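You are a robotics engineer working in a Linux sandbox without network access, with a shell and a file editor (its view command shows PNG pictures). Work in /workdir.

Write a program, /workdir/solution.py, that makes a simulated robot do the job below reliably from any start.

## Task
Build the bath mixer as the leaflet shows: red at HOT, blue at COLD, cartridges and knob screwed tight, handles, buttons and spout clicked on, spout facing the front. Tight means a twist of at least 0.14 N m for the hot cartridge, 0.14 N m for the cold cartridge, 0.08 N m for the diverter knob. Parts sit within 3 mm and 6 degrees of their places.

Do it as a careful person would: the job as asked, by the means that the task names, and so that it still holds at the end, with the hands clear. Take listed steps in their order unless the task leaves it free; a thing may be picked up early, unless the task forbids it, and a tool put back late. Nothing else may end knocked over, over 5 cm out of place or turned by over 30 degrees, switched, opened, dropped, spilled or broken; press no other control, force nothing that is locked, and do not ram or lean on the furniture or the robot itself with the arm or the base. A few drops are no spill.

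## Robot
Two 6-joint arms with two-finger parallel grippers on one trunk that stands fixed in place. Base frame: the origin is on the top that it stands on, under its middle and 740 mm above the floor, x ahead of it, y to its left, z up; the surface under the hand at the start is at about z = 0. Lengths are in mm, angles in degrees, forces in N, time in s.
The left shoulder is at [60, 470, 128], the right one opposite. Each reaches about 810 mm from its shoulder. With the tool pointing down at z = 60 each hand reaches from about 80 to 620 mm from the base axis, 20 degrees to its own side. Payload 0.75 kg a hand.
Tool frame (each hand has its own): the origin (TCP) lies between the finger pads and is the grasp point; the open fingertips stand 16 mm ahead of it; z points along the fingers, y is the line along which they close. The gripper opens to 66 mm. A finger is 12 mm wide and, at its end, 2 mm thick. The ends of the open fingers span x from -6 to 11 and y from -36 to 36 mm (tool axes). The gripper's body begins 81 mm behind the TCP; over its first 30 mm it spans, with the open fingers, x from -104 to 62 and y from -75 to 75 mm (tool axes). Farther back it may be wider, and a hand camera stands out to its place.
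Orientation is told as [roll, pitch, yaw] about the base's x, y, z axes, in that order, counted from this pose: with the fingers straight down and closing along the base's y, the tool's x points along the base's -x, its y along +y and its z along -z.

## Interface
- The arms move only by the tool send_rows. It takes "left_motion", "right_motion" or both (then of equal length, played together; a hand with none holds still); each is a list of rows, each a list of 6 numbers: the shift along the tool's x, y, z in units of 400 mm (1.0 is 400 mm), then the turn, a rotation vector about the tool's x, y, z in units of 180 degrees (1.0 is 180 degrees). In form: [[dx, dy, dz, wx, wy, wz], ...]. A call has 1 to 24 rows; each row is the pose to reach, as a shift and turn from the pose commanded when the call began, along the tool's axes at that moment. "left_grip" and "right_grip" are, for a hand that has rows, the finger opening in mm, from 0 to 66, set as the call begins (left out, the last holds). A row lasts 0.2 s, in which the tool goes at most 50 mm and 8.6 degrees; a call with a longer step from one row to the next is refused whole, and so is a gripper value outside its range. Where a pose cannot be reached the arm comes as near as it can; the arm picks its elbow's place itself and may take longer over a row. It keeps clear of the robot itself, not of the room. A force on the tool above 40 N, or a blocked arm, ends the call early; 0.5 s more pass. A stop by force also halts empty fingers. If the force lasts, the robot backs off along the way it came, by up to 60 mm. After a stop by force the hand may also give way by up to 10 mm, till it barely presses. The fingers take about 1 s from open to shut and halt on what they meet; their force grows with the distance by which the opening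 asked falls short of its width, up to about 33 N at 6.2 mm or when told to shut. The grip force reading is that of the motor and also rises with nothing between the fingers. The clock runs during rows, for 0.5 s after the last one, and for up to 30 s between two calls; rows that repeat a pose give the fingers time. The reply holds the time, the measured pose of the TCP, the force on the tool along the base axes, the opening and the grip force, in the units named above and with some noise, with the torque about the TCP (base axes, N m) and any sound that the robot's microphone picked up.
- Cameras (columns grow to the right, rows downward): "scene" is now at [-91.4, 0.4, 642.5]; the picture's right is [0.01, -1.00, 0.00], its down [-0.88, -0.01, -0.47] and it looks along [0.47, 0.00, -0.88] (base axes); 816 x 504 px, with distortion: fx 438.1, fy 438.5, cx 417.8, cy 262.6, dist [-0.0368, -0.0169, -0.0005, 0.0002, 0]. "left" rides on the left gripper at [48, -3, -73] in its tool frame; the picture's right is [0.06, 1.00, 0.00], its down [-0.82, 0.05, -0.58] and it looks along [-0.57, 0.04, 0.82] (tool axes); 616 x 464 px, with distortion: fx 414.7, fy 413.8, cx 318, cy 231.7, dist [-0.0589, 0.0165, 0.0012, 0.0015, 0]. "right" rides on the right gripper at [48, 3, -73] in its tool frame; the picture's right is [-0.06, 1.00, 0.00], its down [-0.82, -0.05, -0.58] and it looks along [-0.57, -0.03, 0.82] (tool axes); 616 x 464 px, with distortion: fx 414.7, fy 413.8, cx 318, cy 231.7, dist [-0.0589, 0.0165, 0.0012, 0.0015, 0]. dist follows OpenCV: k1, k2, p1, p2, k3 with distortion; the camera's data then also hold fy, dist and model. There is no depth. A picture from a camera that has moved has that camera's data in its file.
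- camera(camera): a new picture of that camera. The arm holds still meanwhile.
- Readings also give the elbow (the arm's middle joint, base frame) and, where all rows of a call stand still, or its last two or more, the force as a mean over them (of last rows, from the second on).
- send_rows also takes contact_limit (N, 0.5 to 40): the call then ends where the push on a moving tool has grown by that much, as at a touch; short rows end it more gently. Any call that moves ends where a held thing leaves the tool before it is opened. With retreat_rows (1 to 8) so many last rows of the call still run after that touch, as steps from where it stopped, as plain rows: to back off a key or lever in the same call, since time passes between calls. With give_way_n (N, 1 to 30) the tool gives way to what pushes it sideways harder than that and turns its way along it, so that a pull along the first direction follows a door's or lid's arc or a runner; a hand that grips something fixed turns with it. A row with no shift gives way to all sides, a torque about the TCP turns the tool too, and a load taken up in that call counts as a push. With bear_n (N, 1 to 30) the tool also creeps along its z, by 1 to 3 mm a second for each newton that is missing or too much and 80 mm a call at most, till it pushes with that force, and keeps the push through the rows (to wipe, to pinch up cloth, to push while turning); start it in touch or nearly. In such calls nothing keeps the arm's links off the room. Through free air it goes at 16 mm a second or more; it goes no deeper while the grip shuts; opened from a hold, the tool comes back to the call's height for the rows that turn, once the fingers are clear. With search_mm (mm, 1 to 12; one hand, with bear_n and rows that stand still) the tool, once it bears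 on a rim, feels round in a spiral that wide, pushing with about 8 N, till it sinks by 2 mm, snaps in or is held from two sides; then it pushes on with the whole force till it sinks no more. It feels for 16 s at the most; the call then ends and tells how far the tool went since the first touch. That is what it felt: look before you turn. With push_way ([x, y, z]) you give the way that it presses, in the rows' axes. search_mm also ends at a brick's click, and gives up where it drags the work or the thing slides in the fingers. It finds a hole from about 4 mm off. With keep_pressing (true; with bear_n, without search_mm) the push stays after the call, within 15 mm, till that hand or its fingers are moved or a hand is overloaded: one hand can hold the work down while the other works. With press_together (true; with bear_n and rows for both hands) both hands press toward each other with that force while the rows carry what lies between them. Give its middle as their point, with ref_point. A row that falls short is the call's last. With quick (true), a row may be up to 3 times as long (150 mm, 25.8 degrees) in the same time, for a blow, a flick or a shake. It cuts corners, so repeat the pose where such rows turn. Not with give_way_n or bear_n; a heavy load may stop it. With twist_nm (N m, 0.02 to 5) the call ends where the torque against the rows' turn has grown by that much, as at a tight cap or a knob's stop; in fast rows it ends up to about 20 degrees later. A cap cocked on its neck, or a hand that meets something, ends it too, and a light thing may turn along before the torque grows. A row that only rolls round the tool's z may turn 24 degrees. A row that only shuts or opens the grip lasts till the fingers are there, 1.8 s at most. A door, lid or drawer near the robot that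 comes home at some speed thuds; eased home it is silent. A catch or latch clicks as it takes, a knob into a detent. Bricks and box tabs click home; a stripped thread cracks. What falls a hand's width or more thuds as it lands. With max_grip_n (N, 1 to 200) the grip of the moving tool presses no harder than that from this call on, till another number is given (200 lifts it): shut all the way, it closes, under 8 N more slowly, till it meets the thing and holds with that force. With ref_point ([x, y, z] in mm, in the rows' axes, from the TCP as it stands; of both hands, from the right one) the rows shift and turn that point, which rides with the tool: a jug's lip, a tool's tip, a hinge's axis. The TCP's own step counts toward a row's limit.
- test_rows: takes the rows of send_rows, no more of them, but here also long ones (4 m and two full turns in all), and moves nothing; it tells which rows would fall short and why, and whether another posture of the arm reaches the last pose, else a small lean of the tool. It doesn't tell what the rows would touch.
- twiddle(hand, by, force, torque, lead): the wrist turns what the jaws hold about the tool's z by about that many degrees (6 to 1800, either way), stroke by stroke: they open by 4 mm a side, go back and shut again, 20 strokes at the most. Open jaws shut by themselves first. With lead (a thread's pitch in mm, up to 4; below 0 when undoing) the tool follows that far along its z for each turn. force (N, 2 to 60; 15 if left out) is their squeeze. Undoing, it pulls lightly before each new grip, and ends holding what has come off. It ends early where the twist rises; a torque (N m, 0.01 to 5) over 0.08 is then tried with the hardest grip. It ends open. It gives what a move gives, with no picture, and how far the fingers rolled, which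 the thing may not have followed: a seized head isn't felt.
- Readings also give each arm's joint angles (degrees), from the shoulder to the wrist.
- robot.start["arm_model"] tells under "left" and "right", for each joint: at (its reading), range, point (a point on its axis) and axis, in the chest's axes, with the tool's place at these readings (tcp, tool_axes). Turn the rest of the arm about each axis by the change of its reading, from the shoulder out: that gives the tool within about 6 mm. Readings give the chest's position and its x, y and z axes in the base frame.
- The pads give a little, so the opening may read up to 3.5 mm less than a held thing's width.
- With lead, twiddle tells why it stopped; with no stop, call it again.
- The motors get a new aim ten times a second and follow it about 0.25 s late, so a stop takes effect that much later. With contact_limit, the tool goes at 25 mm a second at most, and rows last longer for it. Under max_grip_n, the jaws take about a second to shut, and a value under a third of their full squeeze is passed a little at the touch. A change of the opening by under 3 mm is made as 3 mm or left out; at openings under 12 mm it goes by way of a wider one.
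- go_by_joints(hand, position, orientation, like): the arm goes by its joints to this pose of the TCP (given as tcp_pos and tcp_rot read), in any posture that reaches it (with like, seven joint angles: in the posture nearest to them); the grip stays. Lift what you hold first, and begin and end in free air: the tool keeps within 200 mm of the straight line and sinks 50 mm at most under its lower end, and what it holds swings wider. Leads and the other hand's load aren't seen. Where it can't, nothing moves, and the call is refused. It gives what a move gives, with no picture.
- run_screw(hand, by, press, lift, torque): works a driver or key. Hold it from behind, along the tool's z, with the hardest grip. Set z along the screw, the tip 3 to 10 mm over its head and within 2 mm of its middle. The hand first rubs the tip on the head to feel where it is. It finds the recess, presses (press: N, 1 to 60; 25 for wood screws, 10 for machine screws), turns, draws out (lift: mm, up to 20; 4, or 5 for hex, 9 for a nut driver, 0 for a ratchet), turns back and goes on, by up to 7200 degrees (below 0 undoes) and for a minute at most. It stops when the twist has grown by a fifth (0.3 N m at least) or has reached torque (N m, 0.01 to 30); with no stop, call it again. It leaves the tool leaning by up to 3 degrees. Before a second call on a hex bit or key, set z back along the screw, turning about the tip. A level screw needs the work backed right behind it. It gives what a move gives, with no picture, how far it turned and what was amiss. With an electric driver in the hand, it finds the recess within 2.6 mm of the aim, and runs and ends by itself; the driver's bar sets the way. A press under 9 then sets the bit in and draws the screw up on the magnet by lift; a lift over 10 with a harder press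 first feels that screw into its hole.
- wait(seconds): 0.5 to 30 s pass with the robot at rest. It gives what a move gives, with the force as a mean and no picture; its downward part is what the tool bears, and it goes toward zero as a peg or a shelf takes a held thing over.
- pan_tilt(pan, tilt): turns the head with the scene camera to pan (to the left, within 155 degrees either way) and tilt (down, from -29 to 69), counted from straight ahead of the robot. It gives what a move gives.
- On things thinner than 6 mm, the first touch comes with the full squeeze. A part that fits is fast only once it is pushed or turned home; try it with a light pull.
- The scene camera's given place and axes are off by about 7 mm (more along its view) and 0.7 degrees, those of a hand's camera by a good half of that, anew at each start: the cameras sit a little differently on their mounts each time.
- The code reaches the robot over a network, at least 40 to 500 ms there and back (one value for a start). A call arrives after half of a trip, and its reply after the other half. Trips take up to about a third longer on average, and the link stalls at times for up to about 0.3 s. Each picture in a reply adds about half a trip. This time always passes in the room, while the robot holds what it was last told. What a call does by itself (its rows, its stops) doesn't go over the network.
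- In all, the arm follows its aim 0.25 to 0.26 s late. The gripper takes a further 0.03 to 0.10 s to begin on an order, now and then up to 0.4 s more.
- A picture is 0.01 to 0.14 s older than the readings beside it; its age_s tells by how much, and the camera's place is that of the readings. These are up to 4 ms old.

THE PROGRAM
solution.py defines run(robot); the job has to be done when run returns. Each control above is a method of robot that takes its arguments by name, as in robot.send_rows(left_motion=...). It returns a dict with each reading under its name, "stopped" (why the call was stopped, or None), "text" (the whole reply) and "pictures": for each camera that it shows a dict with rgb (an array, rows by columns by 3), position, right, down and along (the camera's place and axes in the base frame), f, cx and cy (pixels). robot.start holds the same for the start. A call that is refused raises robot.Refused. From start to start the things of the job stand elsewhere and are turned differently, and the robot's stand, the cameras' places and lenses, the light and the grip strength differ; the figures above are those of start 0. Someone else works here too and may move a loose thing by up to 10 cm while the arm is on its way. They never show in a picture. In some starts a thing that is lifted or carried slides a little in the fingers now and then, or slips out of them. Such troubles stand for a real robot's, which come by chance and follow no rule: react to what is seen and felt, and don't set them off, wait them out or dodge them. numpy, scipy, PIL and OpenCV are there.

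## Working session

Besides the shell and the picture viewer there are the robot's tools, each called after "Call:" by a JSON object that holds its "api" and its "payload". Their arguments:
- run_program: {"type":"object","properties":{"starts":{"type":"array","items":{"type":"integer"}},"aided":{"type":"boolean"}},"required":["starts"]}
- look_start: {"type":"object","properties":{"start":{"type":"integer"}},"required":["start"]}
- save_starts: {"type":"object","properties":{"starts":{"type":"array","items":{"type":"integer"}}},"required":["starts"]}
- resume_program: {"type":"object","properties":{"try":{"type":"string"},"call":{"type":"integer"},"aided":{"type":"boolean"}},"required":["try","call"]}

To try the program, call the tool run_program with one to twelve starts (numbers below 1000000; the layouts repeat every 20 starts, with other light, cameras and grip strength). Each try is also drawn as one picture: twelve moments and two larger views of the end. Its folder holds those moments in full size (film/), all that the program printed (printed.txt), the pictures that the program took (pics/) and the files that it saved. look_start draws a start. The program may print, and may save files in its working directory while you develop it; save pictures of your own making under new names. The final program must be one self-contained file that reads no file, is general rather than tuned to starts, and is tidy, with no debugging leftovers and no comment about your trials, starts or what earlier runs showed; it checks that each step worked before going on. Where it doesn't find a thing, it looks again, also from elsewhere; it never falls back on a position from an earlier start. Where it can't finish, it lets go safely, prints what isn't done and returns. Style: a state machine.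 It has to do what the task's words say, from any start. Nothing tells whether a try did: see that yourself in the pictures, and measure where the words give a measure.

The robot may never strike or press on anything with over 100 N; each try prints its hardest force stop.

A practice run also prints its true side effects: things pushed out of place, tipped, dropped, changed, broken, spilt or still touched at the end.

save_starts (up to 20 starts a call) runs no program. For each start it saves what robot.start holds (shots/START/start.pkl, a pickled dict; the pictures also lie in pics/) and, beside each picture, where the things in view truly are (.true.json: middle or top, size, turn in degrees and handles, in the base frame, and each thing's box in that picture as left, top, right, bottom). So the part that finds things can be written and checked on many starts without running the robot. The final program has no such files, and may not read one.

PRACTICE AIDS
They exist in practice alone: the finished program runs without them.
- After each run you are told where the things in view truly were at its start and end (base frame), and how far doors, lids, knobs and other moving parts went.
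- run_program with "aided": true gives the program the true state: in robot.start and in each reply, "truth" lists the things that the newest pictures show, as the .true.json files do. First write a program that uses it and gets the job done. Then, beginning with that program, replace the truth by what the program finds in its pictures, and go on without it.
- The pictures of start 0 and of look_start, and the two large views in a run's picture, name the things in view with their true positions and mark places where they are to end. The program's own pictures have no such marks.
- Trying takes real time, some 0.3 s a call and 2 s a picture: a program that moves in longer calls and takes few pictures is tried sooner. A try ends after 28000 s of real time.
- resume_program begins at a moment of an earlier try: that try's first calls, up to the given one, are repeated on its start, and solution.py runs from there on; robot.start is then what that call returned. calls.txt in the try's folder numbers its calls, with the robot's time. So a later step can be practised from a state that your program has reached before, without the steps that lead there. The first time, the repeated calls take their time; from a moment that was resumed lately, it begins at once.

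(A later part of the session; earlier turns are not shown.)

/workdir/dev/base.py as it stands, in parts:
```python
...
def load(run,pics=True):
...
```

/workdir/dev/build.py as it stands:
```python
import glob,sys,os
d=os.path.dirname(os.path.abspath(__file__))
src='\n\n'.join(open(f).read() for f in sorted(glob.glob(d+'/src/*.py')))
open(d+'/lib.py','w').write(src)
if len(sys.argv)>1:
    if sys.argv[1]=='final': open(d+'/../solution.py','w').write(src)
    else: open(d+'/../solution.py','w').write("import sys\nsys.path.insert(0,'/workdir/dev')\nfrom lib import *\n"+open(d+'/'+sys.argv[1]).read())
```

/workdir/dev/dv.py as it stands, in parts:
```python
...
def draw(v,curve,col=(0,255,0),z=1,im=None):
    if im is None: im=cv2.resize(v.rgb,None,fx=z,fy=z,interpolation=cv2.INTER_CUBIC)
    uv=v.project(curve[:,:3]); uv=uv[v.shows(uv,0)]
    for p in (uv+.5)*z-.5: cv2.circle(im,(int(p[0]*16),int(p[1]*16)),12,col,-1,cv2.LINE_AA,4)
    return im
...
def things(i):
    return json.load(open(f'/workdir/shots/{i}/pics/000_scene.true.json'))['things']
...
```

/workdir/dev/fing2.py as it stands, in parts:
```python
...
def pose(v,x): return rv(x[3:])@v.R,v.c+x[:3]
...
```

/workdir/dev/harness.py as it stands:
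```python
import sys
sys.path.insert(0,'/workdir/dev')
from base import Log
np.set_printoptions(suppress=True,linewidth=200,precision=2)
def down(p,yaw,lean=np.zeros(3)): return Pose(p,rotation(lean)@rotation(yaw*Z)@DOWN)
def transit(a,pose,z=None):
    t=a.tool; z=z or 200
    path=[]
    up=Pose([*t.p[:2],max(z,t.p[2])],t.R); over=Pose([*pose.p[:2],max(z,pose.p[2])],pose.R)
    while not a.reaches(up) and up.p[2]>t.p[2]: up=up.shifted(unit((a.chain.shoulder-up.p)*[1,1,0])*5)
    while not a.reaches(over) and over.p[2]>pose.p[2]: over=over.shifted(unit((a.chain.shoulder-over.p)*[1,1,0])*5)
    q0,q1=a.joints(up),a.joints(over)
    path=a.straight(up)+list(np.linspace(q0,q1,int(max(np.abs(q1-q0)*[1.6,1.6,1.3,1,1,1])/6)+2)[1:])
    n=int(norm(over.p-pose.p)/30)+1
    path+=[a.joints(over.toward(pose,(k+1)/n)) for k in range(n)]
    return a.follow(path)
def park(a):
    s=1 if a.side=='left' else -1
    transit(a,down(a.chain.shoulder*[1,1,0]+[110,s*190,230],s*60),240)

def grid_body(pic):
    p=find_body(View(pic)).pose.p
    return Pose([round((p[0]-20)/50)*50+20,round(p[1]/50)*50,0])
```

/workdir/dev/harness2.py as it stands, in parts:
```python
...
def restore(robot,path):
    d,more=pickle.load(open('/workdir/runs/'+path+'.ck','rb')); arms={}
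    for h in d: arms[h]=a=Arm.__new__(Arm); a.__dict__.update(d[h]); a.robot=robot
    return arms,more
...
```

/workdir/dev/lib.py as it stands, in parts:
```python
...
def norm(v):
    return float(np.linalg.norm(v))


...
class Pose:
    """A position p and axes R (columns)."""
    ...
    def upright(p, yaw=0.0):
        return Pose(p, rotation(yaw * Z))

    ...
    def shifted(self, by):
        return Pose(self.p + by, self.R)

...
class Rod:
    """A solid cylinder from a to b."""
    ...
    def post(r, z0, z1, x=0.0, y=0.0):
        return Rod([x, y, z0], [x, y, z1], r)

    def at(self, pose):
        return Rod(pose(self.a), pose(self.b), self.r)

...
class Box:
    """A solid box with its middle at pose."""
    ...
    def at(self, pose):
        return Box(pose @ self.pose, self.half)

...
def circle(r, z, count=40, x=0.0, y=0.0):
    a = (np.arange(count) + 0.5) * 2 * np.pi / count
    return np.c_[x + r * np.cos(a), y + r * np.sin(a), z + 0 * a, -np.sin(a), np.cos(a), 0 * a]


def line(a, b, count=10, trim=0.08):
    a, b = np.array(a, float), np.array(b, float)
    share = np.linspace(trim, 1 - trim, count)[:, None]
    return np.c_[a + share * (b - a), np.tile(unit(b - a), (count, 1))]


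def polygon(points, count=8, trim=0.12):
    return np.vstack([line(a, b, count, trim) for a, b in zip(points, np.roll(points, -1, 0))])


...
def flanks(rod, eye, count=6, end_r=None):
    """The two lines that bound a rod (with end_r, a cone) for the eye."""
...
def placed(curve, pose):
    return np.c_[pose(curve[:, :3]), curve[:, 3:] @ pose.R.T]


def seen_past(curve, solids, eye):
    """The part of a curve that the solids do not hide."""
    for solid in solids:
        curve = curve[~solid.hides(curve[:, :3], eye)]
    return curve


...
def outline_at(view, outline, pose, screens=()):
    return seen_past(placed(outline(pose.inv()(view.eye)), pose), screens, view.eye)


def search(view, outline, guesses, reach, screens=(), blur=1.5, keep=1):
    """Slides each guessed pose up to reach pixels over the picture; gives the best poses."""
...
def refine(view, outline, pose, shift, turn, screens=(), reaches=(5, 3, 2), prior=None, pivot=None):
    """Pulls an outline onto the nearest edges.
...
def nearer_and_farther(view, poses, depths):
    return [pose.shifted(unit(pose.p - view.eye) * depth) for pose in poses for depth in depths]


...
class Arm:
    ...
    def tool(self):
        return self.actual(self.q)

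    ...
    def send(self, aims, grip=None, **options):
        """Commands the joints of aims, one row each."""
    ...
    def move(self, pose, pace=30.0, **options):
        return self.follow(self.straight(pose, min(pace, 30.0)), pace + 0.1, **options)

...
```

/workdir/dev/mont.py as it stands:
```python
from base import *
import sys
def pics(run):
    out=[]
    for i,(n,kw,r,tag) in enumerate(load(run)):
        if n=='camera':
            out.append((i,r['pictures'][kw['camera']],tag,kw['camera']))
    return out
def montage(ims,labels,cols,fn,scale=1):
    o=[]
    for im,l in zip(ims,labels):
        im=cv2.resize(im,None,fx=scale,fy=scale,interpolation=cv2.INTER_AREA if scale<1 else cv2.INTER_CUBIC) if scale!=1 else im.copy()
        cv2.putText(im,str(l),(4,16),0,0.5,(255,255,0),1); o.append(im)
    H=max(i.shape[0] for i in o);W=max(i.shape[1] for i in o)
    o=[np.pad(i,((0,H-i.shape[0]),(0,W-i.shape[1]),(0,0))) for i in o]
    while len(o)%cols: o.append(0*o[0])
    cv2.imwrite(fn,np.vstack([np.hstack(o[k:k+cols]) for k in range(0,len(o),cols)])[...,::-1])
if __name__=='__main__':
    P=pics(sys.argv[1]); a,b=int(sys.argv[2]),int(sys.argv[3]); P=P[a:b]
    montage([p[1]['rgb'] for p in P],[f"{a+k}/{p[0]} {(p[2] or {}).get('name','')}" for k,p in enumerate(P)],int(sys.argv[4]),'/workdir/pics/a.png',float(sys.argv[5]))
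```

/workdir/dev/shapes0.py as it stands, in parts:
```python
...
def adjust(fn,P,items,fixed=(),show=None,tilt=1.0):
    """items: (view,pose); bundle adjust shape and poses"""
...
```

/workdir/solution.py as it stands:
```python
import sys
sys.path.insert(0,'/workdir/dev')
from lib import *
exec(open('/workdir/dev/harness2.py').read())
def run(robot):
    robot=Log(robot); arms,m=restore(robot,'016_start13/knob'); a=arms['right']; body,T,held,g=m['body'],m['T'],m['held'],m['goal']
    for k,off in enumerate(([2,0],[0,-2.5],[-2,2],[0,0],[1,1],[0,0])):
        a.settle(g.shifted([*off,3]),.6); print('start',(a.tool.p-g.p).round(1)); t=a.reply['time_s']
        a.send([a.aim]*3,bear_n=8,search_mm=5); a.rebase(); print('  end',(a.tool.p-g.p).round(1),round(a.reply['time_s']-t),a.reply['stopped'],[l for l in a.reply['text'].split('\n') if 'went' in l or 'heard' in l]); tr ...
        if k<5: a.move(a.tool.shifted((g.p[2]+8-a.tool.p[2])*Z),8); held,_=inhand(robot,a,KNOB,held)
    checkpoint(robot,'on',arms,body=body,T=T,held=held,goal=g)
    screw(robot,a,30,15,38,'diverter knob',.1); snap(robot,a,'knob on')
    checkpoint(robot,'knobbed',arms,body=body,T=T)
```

```bash
cd /workdir/dev; sed -n 1,45p shapes0.py; python3 - <<'E'
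from dv import *
for i in range(20):
    T=things(i); print(i,[(t['name'][:9],np.round(t['centre']).astype(int).tolist(),t['yaw'],t['tilt'],t['size']) for t in T if t['name'] in('bath spout','spout block','mixer leaflet')])
E
```

```text
from dv import *
def prism(n,r,z,turn=0):
    a=np.radians(turn+np.arange(n)*360/n); return np.c_[r*np.cos(a),r*np.sin(a),z+0*a]
def seat(P,eye):
    s=[Rod.post(P['r']-.1,0,12)]
    return seen_past(np.vstack([circle(P['r'],12,32),circle(P['r'],P['z0'],32),circle(P['hole'],12,16),flanks(Rod.post(P['r'],0,12),eye,3)]),s,eye)
def shroud(P,eye):
    s=[Rod.post(20.4,0,28)]
    return seen_past(np.vstack([circle(P['r'],28,48),circle(P['hole'],28,20),circle(21,P['z0'],32),circle(21,P['zg'],32),flanks(Rod.post(21,0,28),eye,4)]),s,eye)
def collar(P,eye):
    s=[Rod.post(19,0,11)]
    return np.vstack([seen_past(np.vstack([circle(P['r'],P['zt'],48),circle(19.5,P['z0'],32),circle(P['rc'],11,24)]),s,eye),circle(P['rb'],P['zb'],24)])
def cartridge(P,eye):
    top=prism(6,P['R'],P['zh'],P['turn']); bot=prism(6,P['R'],P['zf'],P['turn'])
    s=[Rod.post(P['R']*.86,P['zf'],P['zh']),Rod.post(P['rs']-.1,P['zh'],57),Rod.post(P['rf']-.1,12,P['zf'])]
    c=[polygon(top,6),polygon(bot,4),circle(P['rf'],P['z0'],32),flanks(Rod.post(P['rs'],P['zh'],56),eye,8),circle(P['rt'],58,12),circle(P['rs'],P['zh'],12)]+[line(a,b,3,.2) for a,b in zip(top,bot)]
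    return seen_past(np.vstack(c),s,eye)
def handle(P,eye):
    arms=[Rod([P['r']*np.cos(a),P['r']*np.sin(a),P['za']],[P['L']*np.cos(a),P['L']*np.sin(a),P['za']],P['ra']) for a in np.arange(4)*np.pi/2]
    s=[Rod.post(P['r']-.1,0,27)]+arms
    c=[circle(P['r'],27,40),circle(P['rc'],27,20),circle(P['rr'],P['z0'],32),circle(P['rr'],P['z1'],32)]+[flanks(a,eye,5,P['rb']) for a in arms]
    return seen_past(np.vstack(c),s,eye)
def button(P,eye):
    s=[Rod.post(10,7,16)]
    return seen_past(np.vstack([circle(P['r'],P['zc'],32),circle(P['rt'],17,32),circle(P['r'],P['z0'],32),flanks(Rod.post(P['r'],7,15),eye,3)]),s,eye)
def knob(P,eye):
    s=[Rod.post(13,P['z0'],P['zc'])]
    return seen_past(np.vstack([polygon(prism(12,P['R'],P['zc'],P['turn']),3,.2),polygon(prism(12,P['Rt'],29,P['turn']),3,.2),polygon(prism(12,P['R'],P['z0'],P['turn']),3,.2)]),s,eye)
M={'valve seat':(seat,dict(r=9.75,hole=5,z0=0)),'valve shroud':(shroud,dict(r=20.7,hole=4.6,z0=0.2,zg=22)),
'spout collar':(collar,dict(r=19.3,zt=10.7,z0=.3,rc=12,rb=10.5,zb=9.5)),
'cartridge':(cartridge,dict(R=13.8,zh=30,zf=16.5,rf=13.5,z0=12,rs=3.6,rt=2.6,turn=0)),
'cross handle':(handle,dict(r=10.8,rc=5.3,rr=11.6,z0=.5,z1=6,za=20.5,L=26,ra=3.6,rb=5.2)),
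'index button':(button,dict(r=10.5,zc=15.5,rt=9,z0=7)),'diverter knob':(knob,dict(R=14,Rt=12,zc=27,z0=12,turn=0))}
def adjust(fn,P,items,fixed=(),show=None,tilt=1.0):
    """items: (view,pose); bundle adjust shape and poses"""
    keys=[k for k in P if k not in fixed]; P0=dict(P); poses=[p for v,p in items]
    for reach in (5,4,3,2,2):
        H=np.eye(len(keys))/1.5**2; g=np.array([(P[k]-P0[k])/1.5**2 for k in keys])
        for j,(v,p0) in enumerate(items):
            f=refine(v,lambda e:fn(P,e),poses[j],20,(tilt,tilt,5),reaches=(reach,),prior=p0); p=poses[j]=f.pose
            eye=p.inv()(v.eye); c=placed(fn(P,eye),p); uv,n=v.trace(c); ok=v.shows(uv); d,s=v.nearest_edges(uv,n,reach)
            w=ok*(s>2)*s/(s+3)/(1+(d/(reach/4))**2); J=[]
            for k in keys:
                c2=placed(fn({**P,k:P[k]+1e-4},eye),p); J.append(((v.project(c2[:,:3])-uv)*n).sum(1)/1e-4 if len(c2)==len(c) else 0*d)
            J=np.array(J).T; sl=np.stack([((v.project(c[:,:3]+.01*a)-uv)*n).sum(1)/.01 for a in(X,Y,Z)],1); K=np.c_[sl,np.radians(np.cross(c[:,:3]-p.p,sl))]
0 [('bath spou', [325, -335, 62], -108.0, 0, [30.0, 114.0, 113.0]), ('spout blo', [327, -336, 36], -108.0, 0, [70.0, 130.0, 72.0])]
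1 [('bath spou', [400, -443, 13], 38.0, 93, [30.0, 114.0, 113.0]), ('spout blo', [428, -320, 36], -90.0, 0, [70.0, 130.0, 72.0])]
2 [('bath spou', [352, -316, 62], -118.0, 0, [30.0, 114.0, 113.0]), ('spout blo', [354, -317, 36], -118.0, 0, [70.0, 130.0, 72.0])]
3 [('bath spou', [331, -281, 62], -79.0, 0, [30.0, 114.0, 113.0]), ('spout blo', [333, -280, 36], -79.0, 0, [70.0, 130.0, 72.0]), ('mixer lea', [545, -91, 133], -84.0, 0, [420.0, 193.0, 265.0])]
4 [('bath spou', [431, -335, 62], -77.0, 0, [30.0, 114.0, 113.0]), ('spout blo', [433, -334, 36], -77.0, 0, [70.0, 130.0, 72.0])]
5 [('bath spou', [448, -222, 13], 94.0, 93, [30.0, 114.0, 113.0]), ('spout blo', [403, -172, 36], -69.0, 0, [70.0, 130.0, 72.0])]
6 [('bath spou', [390, -349, 62], -97.0, 0, [30.0, 114.0, 113.0]), ('mixer lea', [554, 23, 133], -89.0, 0, [420.0, 193.0, 265.0])]
7 [('bath spou', [458, -449, 13], 48.0, 93, [30.0, 114.0, 113.0]), ('spout blo', [458, -376, 36], -122.0, 0, [70.0, 130.0, 72.0])]
8 [('bath spou', [377, -257, 62], -72.0, 0, [30.0, 114.0, 113.0]), ('spout blo', [379, -256, 36], -72.0, 0, [70.0, 130.0, 72.0])]
9 [('bath spou', [439, -331, 62], -88.0, 0, [30.0, 114.0, 113.0]), ('mixer lea', [682, -8, 133], -87.0, 0, [420.0, 193.0, 265.0])]
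10 [('bath spou', [419, -311, 62], -119.0, 0, [30.0, 114.0, 113.0]), ('spout blo', [420, -312, 36], -119.0, 0, [70.0, 130.0, 72.0])]
11 [('bath spou', [480, -428, 62], -90.0, 0, [30.0, 114.0, 113.0]), ('spout blo', [482, -428, 36], -90.0, 0, [70.0, 130.0, 72.0])]
12 [('bath spou', [412, -338, 62], -126.0, 0, [30.0, 114.0, 113.0]), ('spout blo', [414, -339, 36], -126.0, 0, [70.0, 130.0, 72.0])]
13 [('bath spou', [352, -318, 62], -98.0, 0, [30.0, 114.0, 113.0]), ('mixer lea', [560, -154, 133], -86.0, 0, [420.0, 193.0, 265.0]), ('spout blo', [354, -319, 36], -98.0, 0, [70.0, 130.0, 72.0])]
14 [('bath spou', [486, -286, 62], -80.0, 0, [30.0, 114.0, 113.0]), ('spout blo', [488, -286, 36], -80.0, 0, [70.0, 130.0, 72.0])]
15 [('bath spou', [469, -298, 62], -108.0, 0, [30.0, 114.0, 113.0]), ('spout blo', [471, -298, 36], -108.0, 0, [70.0, 130.0, 72.0])]
16 [('bath spou', [455, -330, 62], -79.0, 0, [30.0, 114.0, 113.0]), ('spout blo', [456, -329, 36], -79.0, 0, [70.0, 130.0, 72.0])]
17 [('bath spou', [494, -343, 62], -92.0, 0, [30.0, 114.0, 113.0]), ('mixer lea', [604, 62, 133], -94.0, 0, [420.0, 193.0, 265.0])]
18 [('bath spou', [386, -285, 62], -123.0, 0, [30.0, 114.0, 113.0]), ('spout blo', [388, -286, 36], -123.0, 0, [70.0, 130.0, 72.0])]
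19 [('bath spou', [437, -344, 62], -101.0, 0, [30.0, 114.0, 113.0]), ('spout blo', [439, -344, 36], -101.0, 0, [70.0, 130.0, 72.0])]
```

```bash
cd /workdir/dev; sed -n 45,70p shapes0.py | cut -c1-220; cat > t14.py <<'E'
from dv import *
import shapes0
V=pickle.load(open('v016.pkl','rb'))
def tube(points,tangents,r,eye):
    to=eye-points; to-=tangents*(to*tangents).sum(1)[:,None]; d=np.linalg.norm(to,axis=1)[:,None]; to/=d
    near=np.minimum(r[:,None]/d,.99); side=np.cross(tangents,to)*np.sqrt(1-near**2)
    return np.vstack([np.c_[points+r[:,None]*(near*to+s*side),tangents] for s in(1,-1)])
def spout(P,eye):
    L,H,A,B=P['L'],P['H'],P['A'],P['B']
    a=np.radians(np.linspace(10,80,6)); c,s=np.cos(a),np.sin(a)
    parts=[(line([0,0,36],[0,0,H-A],10),P['r1']),(np.c_[-A+A*c,0*a,H-A+A*s,-s,0*a,c],P['r1']),(line([-A,0,H],[-L+B,0,H],12),P['r2']),
           (np.c_[-L+B-B*s,0*a,H-B+B*c,-c,0*a,-s],P['r3']),(line([-L,0,H-B],[-L,0,69],4),P['r3'])]
    C=np.vstack([p for p,r in parts]); r=np.concatenate([[r]*len(p) for p,r in parts])
    cur=np.vstack([tube(C[:,:3],C[:,3:],r,eye),circle(P['rf'],P['z0'],32),circle(P['rg'],P['z1'],32),circle(P['r1'],P['z2'],24),circle(P['r3'],P['zo'],24,-L)])
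    S=[Rod.post(10.3,30,80),Rod([0,0,80],[-18,0,97],9),Rod([-20,0,98],[-75,0,98],10),Rod.post(10.3,69,90,-88),Rod.post(14.3,22,27)]
    return seen_past(cur,S,eye)
def block(P,eye):
    x,y,z=P['x'],P['y'],P['z']; S=[Box(Pose([0,0,12]),(64,34,12)),Rod.post(8.5,26,73,-48)]
    top=np.array([[x,y,z],[-x,y,z],[-x,-y,z],[x,-y,z]])
    return seen_past(np.vstack([polygon(top,14),polygon(top*[1,1,0],10),flanks(Rod.post(P['r'],30,70,P['px']),eye,8),circle(P['r'],z,16,P['px'])]),S+[s.at(Pose([40,0,5])) for s in(Rod.post(11,30,100),Rod([0,0,98],[-88,0,98],12),Rod.post(11,69,100,-88))],eye)
Bp=Pose.upright([354,-319,0],-8); Sp=Bp@Pose([40,0,5])
for fn,P,p0,fx in((block,dict(x=65,y=35,z=26,r=9,px=-48),Bp,('x','y')),(spout,dict(L=88,H=98,A=22,B=14,r1=11.3,r2=10.7,r3=11,rf=15,z0=22,rg=14,z1=28,z2=31,zo=68),Sp,())):
    items=[]
    for v in V:
        f=refine(v,lambda e:fn(P,e),search(v,lambda e:fn(P,e),[p0],14)[0],3,1,reaches=(5,3),prior=p0); items.append((v,f.pose)); print((f.pose.p-p0.p).round(1),round(f.pose.yaw,1),round(f.support,2),f.count)
    out=shapes0.adjust(fn,P,items,fx,None,.5); print(P)
    ims=[draw(v,outline_at(v,lambda e:fn(P,e),refine(v,lambda e:fn(P,e),p,3,1,reaches=(3,2),prior=p0).pose),(255,0,255),2)[:520,300:1000] for v,p in items]
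    for v,p in items: f=refine(v,lambda e:fn(P,e),p,3,1,reaches=(3,2),prior=p0); print('  ',(f.pose.p-p0.p).round(1),round(f.pose.yaw,1),round(f.support,2))
montage([ims[k] for k in(1,2,3,4,6,7)],range(6),3,'/workdir/pics/a.png')
E
python3 t14.py
```

```text
            J=np.array(J).T; sl=np.stack([((v.project(c[:,:3]+.01*a)-uv)*n).sum(1)/.01 for a in(X,Y,Z)],1); K=np.c_[sl,np.radians(np.cross(c[:,:3]-p.p,sl))]
            A=K.T@(K*w[:,None])+np.diag(1/np.array([20,20,20,tilt,tilt,5])**2); B=J.T@(K*w[:,None])
            H+=J.T@(J*w[:,None])-B@np.linalg.solve(A,B.T); g+=J.T@(-d*w)
        for k,x in zip(keys,np.linalg.solve(H,g)): P[k]-=x
    print({k:f'{P[k]:.2f}~{s:.2f}' for k,s in zip(keys,np.sqrt(np.diag(np.linalg.inv(H))))})
    ims=[]
    for (v,p0),p in zip(items,poses):
        f=refine(v,lambda e:fn(P,e),p,20,(tilt,tilt,5),reaches=(2,),prior=p0); c=outline_at(v,lambda e:fn(P,e),f.pose)
        m=np.round(v.project(c[:,:3]).mean(0)).astype(int); im=np.pad(draw(v,c,z=2),((200,200),(200,200),(0,0)))[2*m[1]:2*m[1]+400,2*m[0]:2*m[0]+400]
        cv2.putText(im,f'{f.support:.2f} {f.pose.p-p0.p} {f.pose.tilt:.1f}',(2,390),0,.5,(255,255,0)); ims.append(im)
    return ims
if __name__=='__main__':
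    import collections
    T=things(3); I=collections.defaultdict(list)
    for i,a,v,tag,tr in replay('../runs/005_start3'):
        nm=tag.get('name') or ''; k=[k for k in M if k in nm]
        if not k: continue
        k=k[0]; t=min([t for t in T if t['name']==nm],key=lambda t:norm(np.subtract(t['centre'],a.tool.p))); p=Pose.upright([*t['centre'][:2],t['foot_top_z'][0]],t['yaw'])
        fn,P=M[k]; o=lambda e:fn(P,e)
        yaws={'cartridge':range(0,60,10),'diverter knob':range(0,30,10)}.get(k,[0])
        g=search(v,o,nearer_and_farther(v,[p@Pose.upright([0,0,0],y) for y in yaws],range(-16,17,4)),70)[0]
        I[k].append((v,g))
    ims=[]
    for k,it in I.items():
        print(k); ims+=adjust(*M[k],it,fixed={'valve seat':['r'],'valve shroud':[],'spout collar':['r'],'cartridge':['turn','z0'],'cross handle':['L'],'index button':['r'],'diverter knob':['turn','R']}[k],tilt=3)
    montage(ims,['']*99,8,'../pics/a.png',.6)
[3.6 0.2 2.2] -8.0 0.87 31
[-0.2  0.9  2.3] -8.0 0.67 51
[3.9 0.7 0.3] -8.1 0.58 43
[ 2.7 -0.8  0.6] -7.9 0.86 36
[ 0.  -0.1  2.3] -8.0 0.61 62
[0.1 1.7 2.2] -8.1 1.0 25
[-0.5  2.3  2.1] -8.0 0.72 58
[2.  1.  0.1] -7.9 0.88 51
{'z': '25.74~1.33', 'r': '9.28~0.22', 'px': '-46.49~0.38'}
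{'x': 65, 'y': 35, 'z': np.float64(25.73633962352068), 'r': np.float64(9.277667439313495), 'px': np.float64(-46.48794150344148)}
   [1.8 0.5 2.3] -8.0 0.9
   [-0.2  0.9  2.4] -7.9 0.82
   [4.2 0.6 0.4] -7.9 0.78
   [ 3.  -0.8  0.9] -7.8 0.84
   [ 0.1 -0.1  2.6] -8.0 0.91
   [0.2 1.7 2.4] -8.1 1.0
   [-0.5  2.2  2.3] -8.0 0.73
   [1.1 0.6 1.1] -7.7 0.67
[ 1.3 -0.7  0.8] -7.7 0.61 64
[ 1.7  1.6 -0.9] -7.9 0.34 129
[ 0.1  0.5 -2.4] -7.3 0.46 125
[ 1.8 -0.6  0.4] -7.7 0.67 91
[ 0.5  1.4 -0.8] -8.2 0.39 138
[-4.1  2.3  1. ] -7.8 0.75 75
[ 0.5  1.3 -1.7] -7.9 0.48 100
[-0.1  0.2  0.2] -7.9 0.41 142Traceback (most recent call last):
  File "/workdir/dev/t14.py", line 26, in <module>
    out=shapes0.adjust(fn,P,items,fx,None,.5); print(P)
  File "/workdir/dev/shapes0.py", line 41, in adjust
    eye=p.inv()(v.eye); c=placed(fn(P,eye),p); uv,n=v.trace(c); ok=v.shows(uv); d,s=v.nearest_edges(uv,n,reach)
                                                                                    ~~~~~~~~~~~~~~~^^^^^^^^^^^^
  File "/workdir/dev/lib.py", line 340, in nearest_edges
    profile = profile + cv2.remap(self.smooth, at.astype(np.float32), None, cv2.INTER_CUBIC,
                        ~~~~~~~~~^^^^^^^^^^^^^^^^^^^^^^^^^^^^^^^^^^^^^^^^^^^^^^^^^^^^^^^^^^^
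                                  borderMode=cv2.BORDER_REPLICATE) / 3
                                  ^^^^^^^^^^^^^^^^^^^^^^^^^^^^^^^^
cv2.error: OpenCV(4.12.0) /io/opencv/modules/imgproc/src/imgwarp.cpp:1703: error: (-215:Assertion failed) !_map1.empty() in function 'remap'
```

```bash
cd /workdir/dev; python3 - <<'E'
src=open('t14.py').read().split("for fn,P,p0,fx in")[0]
exec(src)
P=dict(L=88,H=98,A=22,B=14,r1=11.3,r2=10.7,r3=11,rf=15,z0=22,rg=14,z1=28,z2=31,zo=68); Q=dict(x=65,y=35,z=27,r=9.3,px=-46.5)
ims=[]
for v in V:
    im=draw(v,outline_at(v,lambda e:spout(P,e),Sp.shifted([1,.5,0])),(255,0,255),2); im=draw(v,outline_at(v,lambda e:block(Q,e),Bp.shifted([1,.5,0])),(0,0,255),2,im); ims.append(im[:500,280:980])
montage([ims[k] for k in(1,2,3,4,6,7)],range(6),3,'/workdir/pics/a.png')
E
```

```text
(no output)
```

View /workdir/pics/a.png

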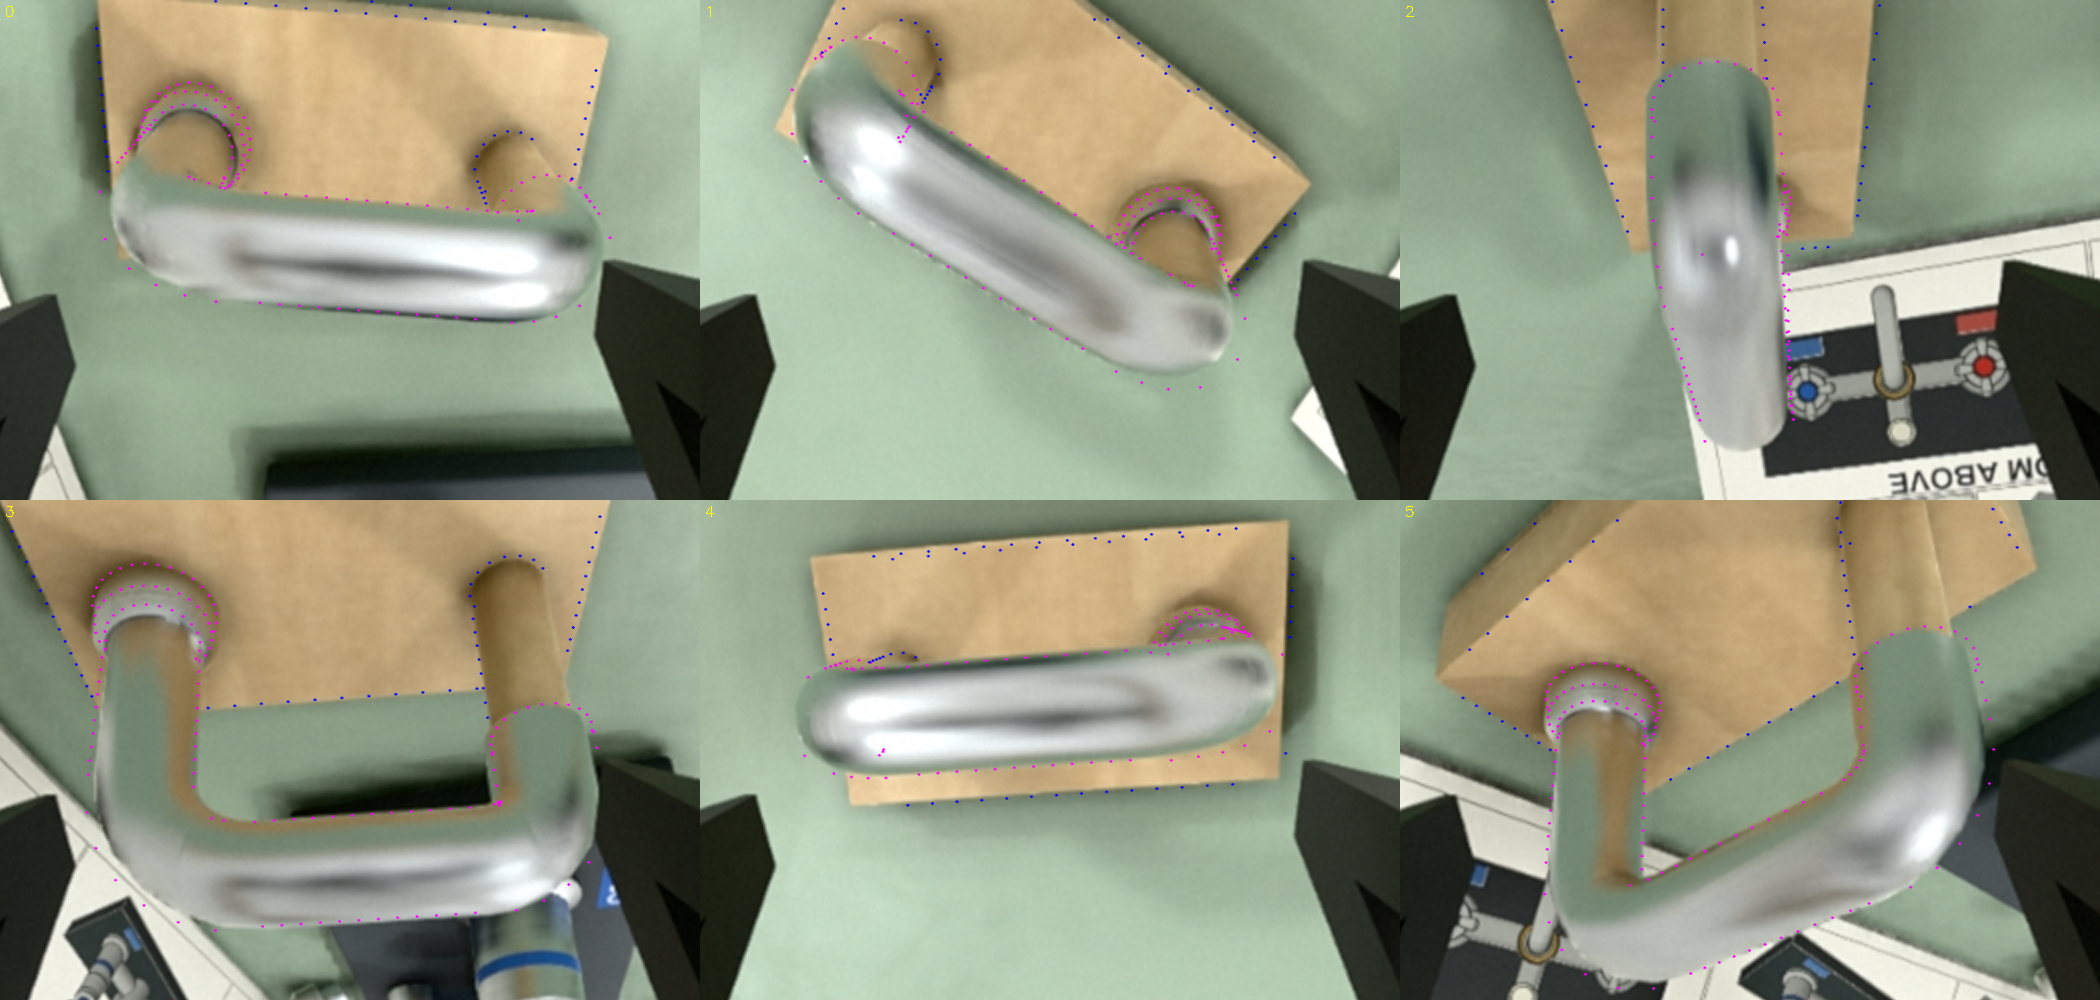

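```bash
cd /workdir/dev; python3 - <<'E'
src=open('t14.py').read().split("for fn,P,p0,fx in")[0].replace("(np.c_[-A+A*c,0*a,H-A+A*s,-s,0*a,c],P['r1'])","(np.c_[-A+A*c,0*a,H-A+A*s,-s,0*a,c],P['r4'])").replace("H-B+B*c,-c,0*a,-s],P['r3'])","H-B+B*c,-c,0*a,-s],P['r5'])")
exec(src)
P=dict(L=87,H=98,A=26,B=17,r1=11,r2=10.5,r3=11,r4=10.5,r5=10.5,rf=15,z0=22.5,rg=14.5,z1=28,z2=32,zo=68,x=65,y=35,z=27,r=9.3,px=-46.5,sx=40)
def both(P,eye):
    o=Pose([P['sx'],0,5]); return np.vstack([placed(spout(P,eye-o.p),o),block(P,eye)])
items=[]
for v in V:
    o=lambda e:both(P,e)
    g=search(v,o,nearer_and_farther(v,[Bp@Pose.upright([0,0,0],y) for y in(-1.5,0,1.5)],(-3,0,3)),14)[0]
    f=refine(v,o,g,5,3,reaches=(5,3)); items.append((v,f.pose)); print((f.pose.p-Bp.p).round(1),round(f.pose.yaw,1),round(f.support,2),f.count)
try:
    for _ in range(2): shapes0.adjust(both,P,items,('x','y'),None,3)
except Exception as e: print(e,P)
ims=[]
for v,p in items:
    f=refine(v,lambda e:both(P,e),p,5,3,reaches=(3,2)); print((f.pose.p-Bp.p).round(1),round(f.pose.yaw,1),round(f.pose.tilt,1),round(f.support,2),f.count)
    ims.append(draw(v,outline_at(v,lambda e:both(P,e),f.pose),(255,0,255),2)[:500,280:980])
montage([ims[k] for k in(1,2,3,4,6,7)],range(6),3,'/workdir/pics/a.png')
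E
```

```text
[-1.9  0.9  2.3] -8.0 0.79 86
[-0.1  0.9  1.2] -8.3 0.54 169
[-0.3  1.1 -2.7] -8.0 0.53 155
[-0.9 -0.3 -0.7] -8.0 0.55 123
[0.1 0.4 0.8] -8.3 0.53 190
[-0.5  1.9  2. ] -8.1 0.84 96
[-0.6  2.2  1.1] -8.0 0.64 154
[-0.7 -0.3  1.2] -7.5 0.56 180
{'L': '87.94~0.40', 'H': '96.88~0.49', 'A': '26.91~0.75', 'B': '16.57~0.69', 'r1': '11.09~0.09', 'r2': '10.96~0.06', 'r3': '10.99~0.11', 'r4': '10.97~0.10', 'r5': '10.87~0.08', 'rf': '15.16~0.15', 'z0': '21.59~0.57', 'rg': '14.91~0.12', 'z1': '27.45~0.53', 'z2': '31.34~0.61', 'zo': '66.78~0.57', 'z': '26.88~0.48', 'r': '9.11~0.14', 'px': '-45.28~0.33', 'sx': '42.12~0.20'}
{'L': '86.27~0.50', 'H': '98.07~0.76', 'A': '27.71~0.92', 'B': '15.53~0.91', 'r1': '11.17~0.09', 'r2': '10.70~0.12', 'r3': '10.72~0.14', 'r4': '11.07~0.13', 'r5': '10.70~0.14', 'rf': '15.03~0.16', 'z0': '21.16~0.65', 'rg': '14.86~0.13', 'z1': '27.70~0.60', 'z2': '32.71~0.61', 'zo': '67.63~0.96', 'z': '27.89~0.76', 'r': '8.90~0.18', 'px': '-44.36~0.50', 'sx': '42.30~0.42'}
[-1.6  1.   0.7] -8.0 0.1 0.82 89
[-0.2  0.9  0.7] -8.1 0.3 0.49 164
[ 1.1  0.9 -5.7] -7.8 1.2 0.41 158
[-3.3 -0.1 -0.7] -7.7 0.2 0.75 119
[-0.1 -0.3  0.7] -8.7 0.8 0.51 190
[-2.3  2.2  0.6] -8.1 2.5 0.93 95
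[-0.3  2.2  0.3] -7.9 1.2 0.63 158
[-1.3 -0.7  1. ] -7.0 0.9 0.39 183
```

View /workdir/pics/a.png

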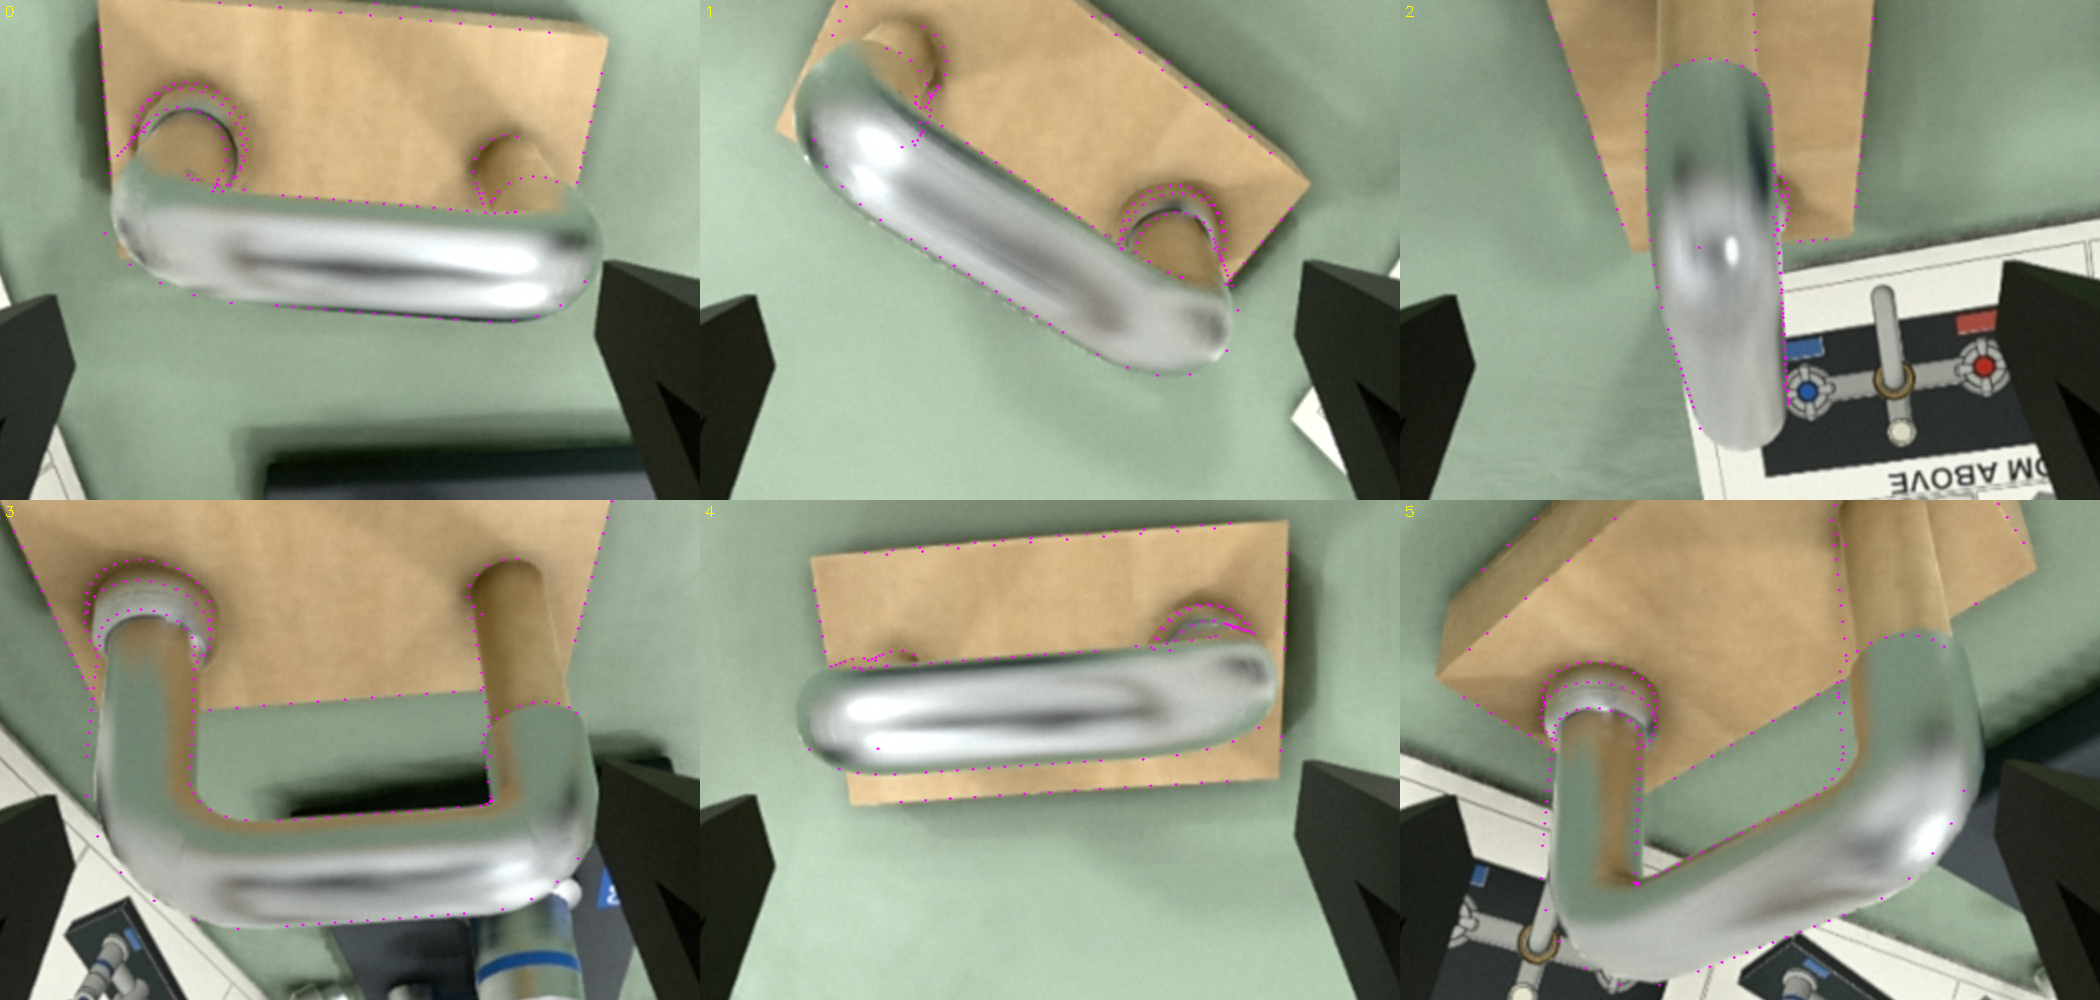

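```bash
cd /workdir/dev
cat > e10.py <<'E'
exec(open('/workdir/dev/harness2.py').read())
def run(robot):
    robot=Log(robot); arms,m=restore(robot,'016_start13/knob'); a=arms['right']
    a.move(a.tool.shifted(45*Z)); out=[]
    for j in (1,2):
        for s in [1]*25+[-1]*25+[1]*25:
            d=np.zeros(6); d[j]=.1*s; a.send([a.aim+d]); out.append(np.r_[j,a.aim,a.q])
    np.save('steps.npy',out)
E
python3 build.py e10.py
```

```text
(no output)
```

Call:
{"api": "resume_program", "payload": {"try": "016_start13", "call": 30}}

```text
start 13: the program ran to its end; ended at 179 s after 151 calls; force stops 0; side effects: wj knob is still touched; picture: runs/018_start13/film.png
truly, at the start (base frame, mm): valve seat middle [227.0, 246.0, 6.0], turned -45.0 degrees; valve shroud middle [444.0, 236.0, 14.0], turned 11.0 degrees; valve seat middle [425.0, 92.0, 6.0], turned -111.0 degrees; valve shroud middle [167.0, -115.0, 14.0], turned -171.0 degrees; spout collar middle [164.0, -334.0, 6.0], turned 10.0 degrees; hot cartridge middle [350.0, 308.0, 35.0], turned -91.0 degrees; hot cross handle middle [159.0, 299.0, 14.0], turned 4.0 degrees; hot index button middle [347.0, 203.0, 20.0], turned -91.0 degrees; cold cartridge middle [348.0, 253.0, 35.0], turned -91.0 degrees; cold cross handle middle [185.0, 96.0, 14.0], turned -105.0 degrees; cold index button middle [346.0, 158.0, 20.0], turned -91.0 degrees; bath spout middle [352.0, -318.0, 62.0], turned -98.0 degrees; diverter knob middle [236.0, -279.0, 15.0], turned -111.0 degrees; bath mixer body middle [320.0, -50.0, 42.0], turned -90.0 degrees; mixer leaflet middle [560.0, -154.0, 133.0], turned -86.0 degrees; spout block middle [354.0, -319.0, 36.0], turned -98.0 degrees
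truly, at the end (base frame, mm): valve seat middle [227.0, 246.0, 6.0], turned -45.0 degrees; valve shroud middle [444.0, 236.0, 14.0], turned 11.0 degrees; valve seat middle [425.0, 92.0, 6.0], turned -111.0 degrees; valve shroud middle [167.0, -115.0, 14.0], turned -171.0 degrees; spout collar middle [164.0, -334.0, 6.0], turned 10.0 degrees; hot cartridge middle [350.0, 308.0, 35.0], turned -91.0 degrees; hot cross handle middle [159.0, 299.0, 14.0], turned 4.0 degrees; hot index button middle [347.0, 203.0, 20.0], turned -91.0 degrees; cold cartridge middle [348.0, 253.0, 35.0], turned -91.0 degrees; cold cross handle middle [185.0, 96.0, 14.0], turned -105.0 degrees; cold index button middle [346.0, 158.0, 20.0], turned -91.0 degrees; bath spout middle [352.0, -318.0, 62.0], turned -98.0 degrees; diverter knob middle [362.0, -55.0, 122.0], turned -110.0 degrees; bath mixer body middle [320.0, -50.0, 42.0], turned -90.0 degrees; mixer leaflet middle [560.0, -154.0, 133.0], turned -86.0 degrees; spout block middle [354.0, -319.0, 36.0], turned -98.0 degrees
```

```bash
cd /workdir/dev; python3 - <<'E'
import numpy as np,cv2
D=np.load('../runs/018_start13/steps.npy'); ims=[]
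for j in(1,2):
    d=D[D[:,0]==j]; im=np.full((700,700,3),255,np.uint8); a=d[:,1+j]-d[0,1+j]; q=d[:,7+j]-d[0,1+j]
    P=lambda x,y:(int(100+x*200),int(560-y*170))
    cv2.line(im,P(-.5,-.5),P(3,3),(200,200,200))
    for k in range(len(d)):
        cv2.circle(im,P(a[k],q[k]),4-k//50*2,[(0,0,255),(0,160,0),(255,0,0)][k//25],-1)
        for o,c in((3-j,(0,200,200)),(4,(200,0,200))): cv2.circle(im,P(a[k],d[k,7+o]-d[0,7+o]+2.8),1,c,-1)
    ims.append(im)
cv2.imwrite('../pics/a.png',np.hstack(ims))
E
```

```text
(no output)
```

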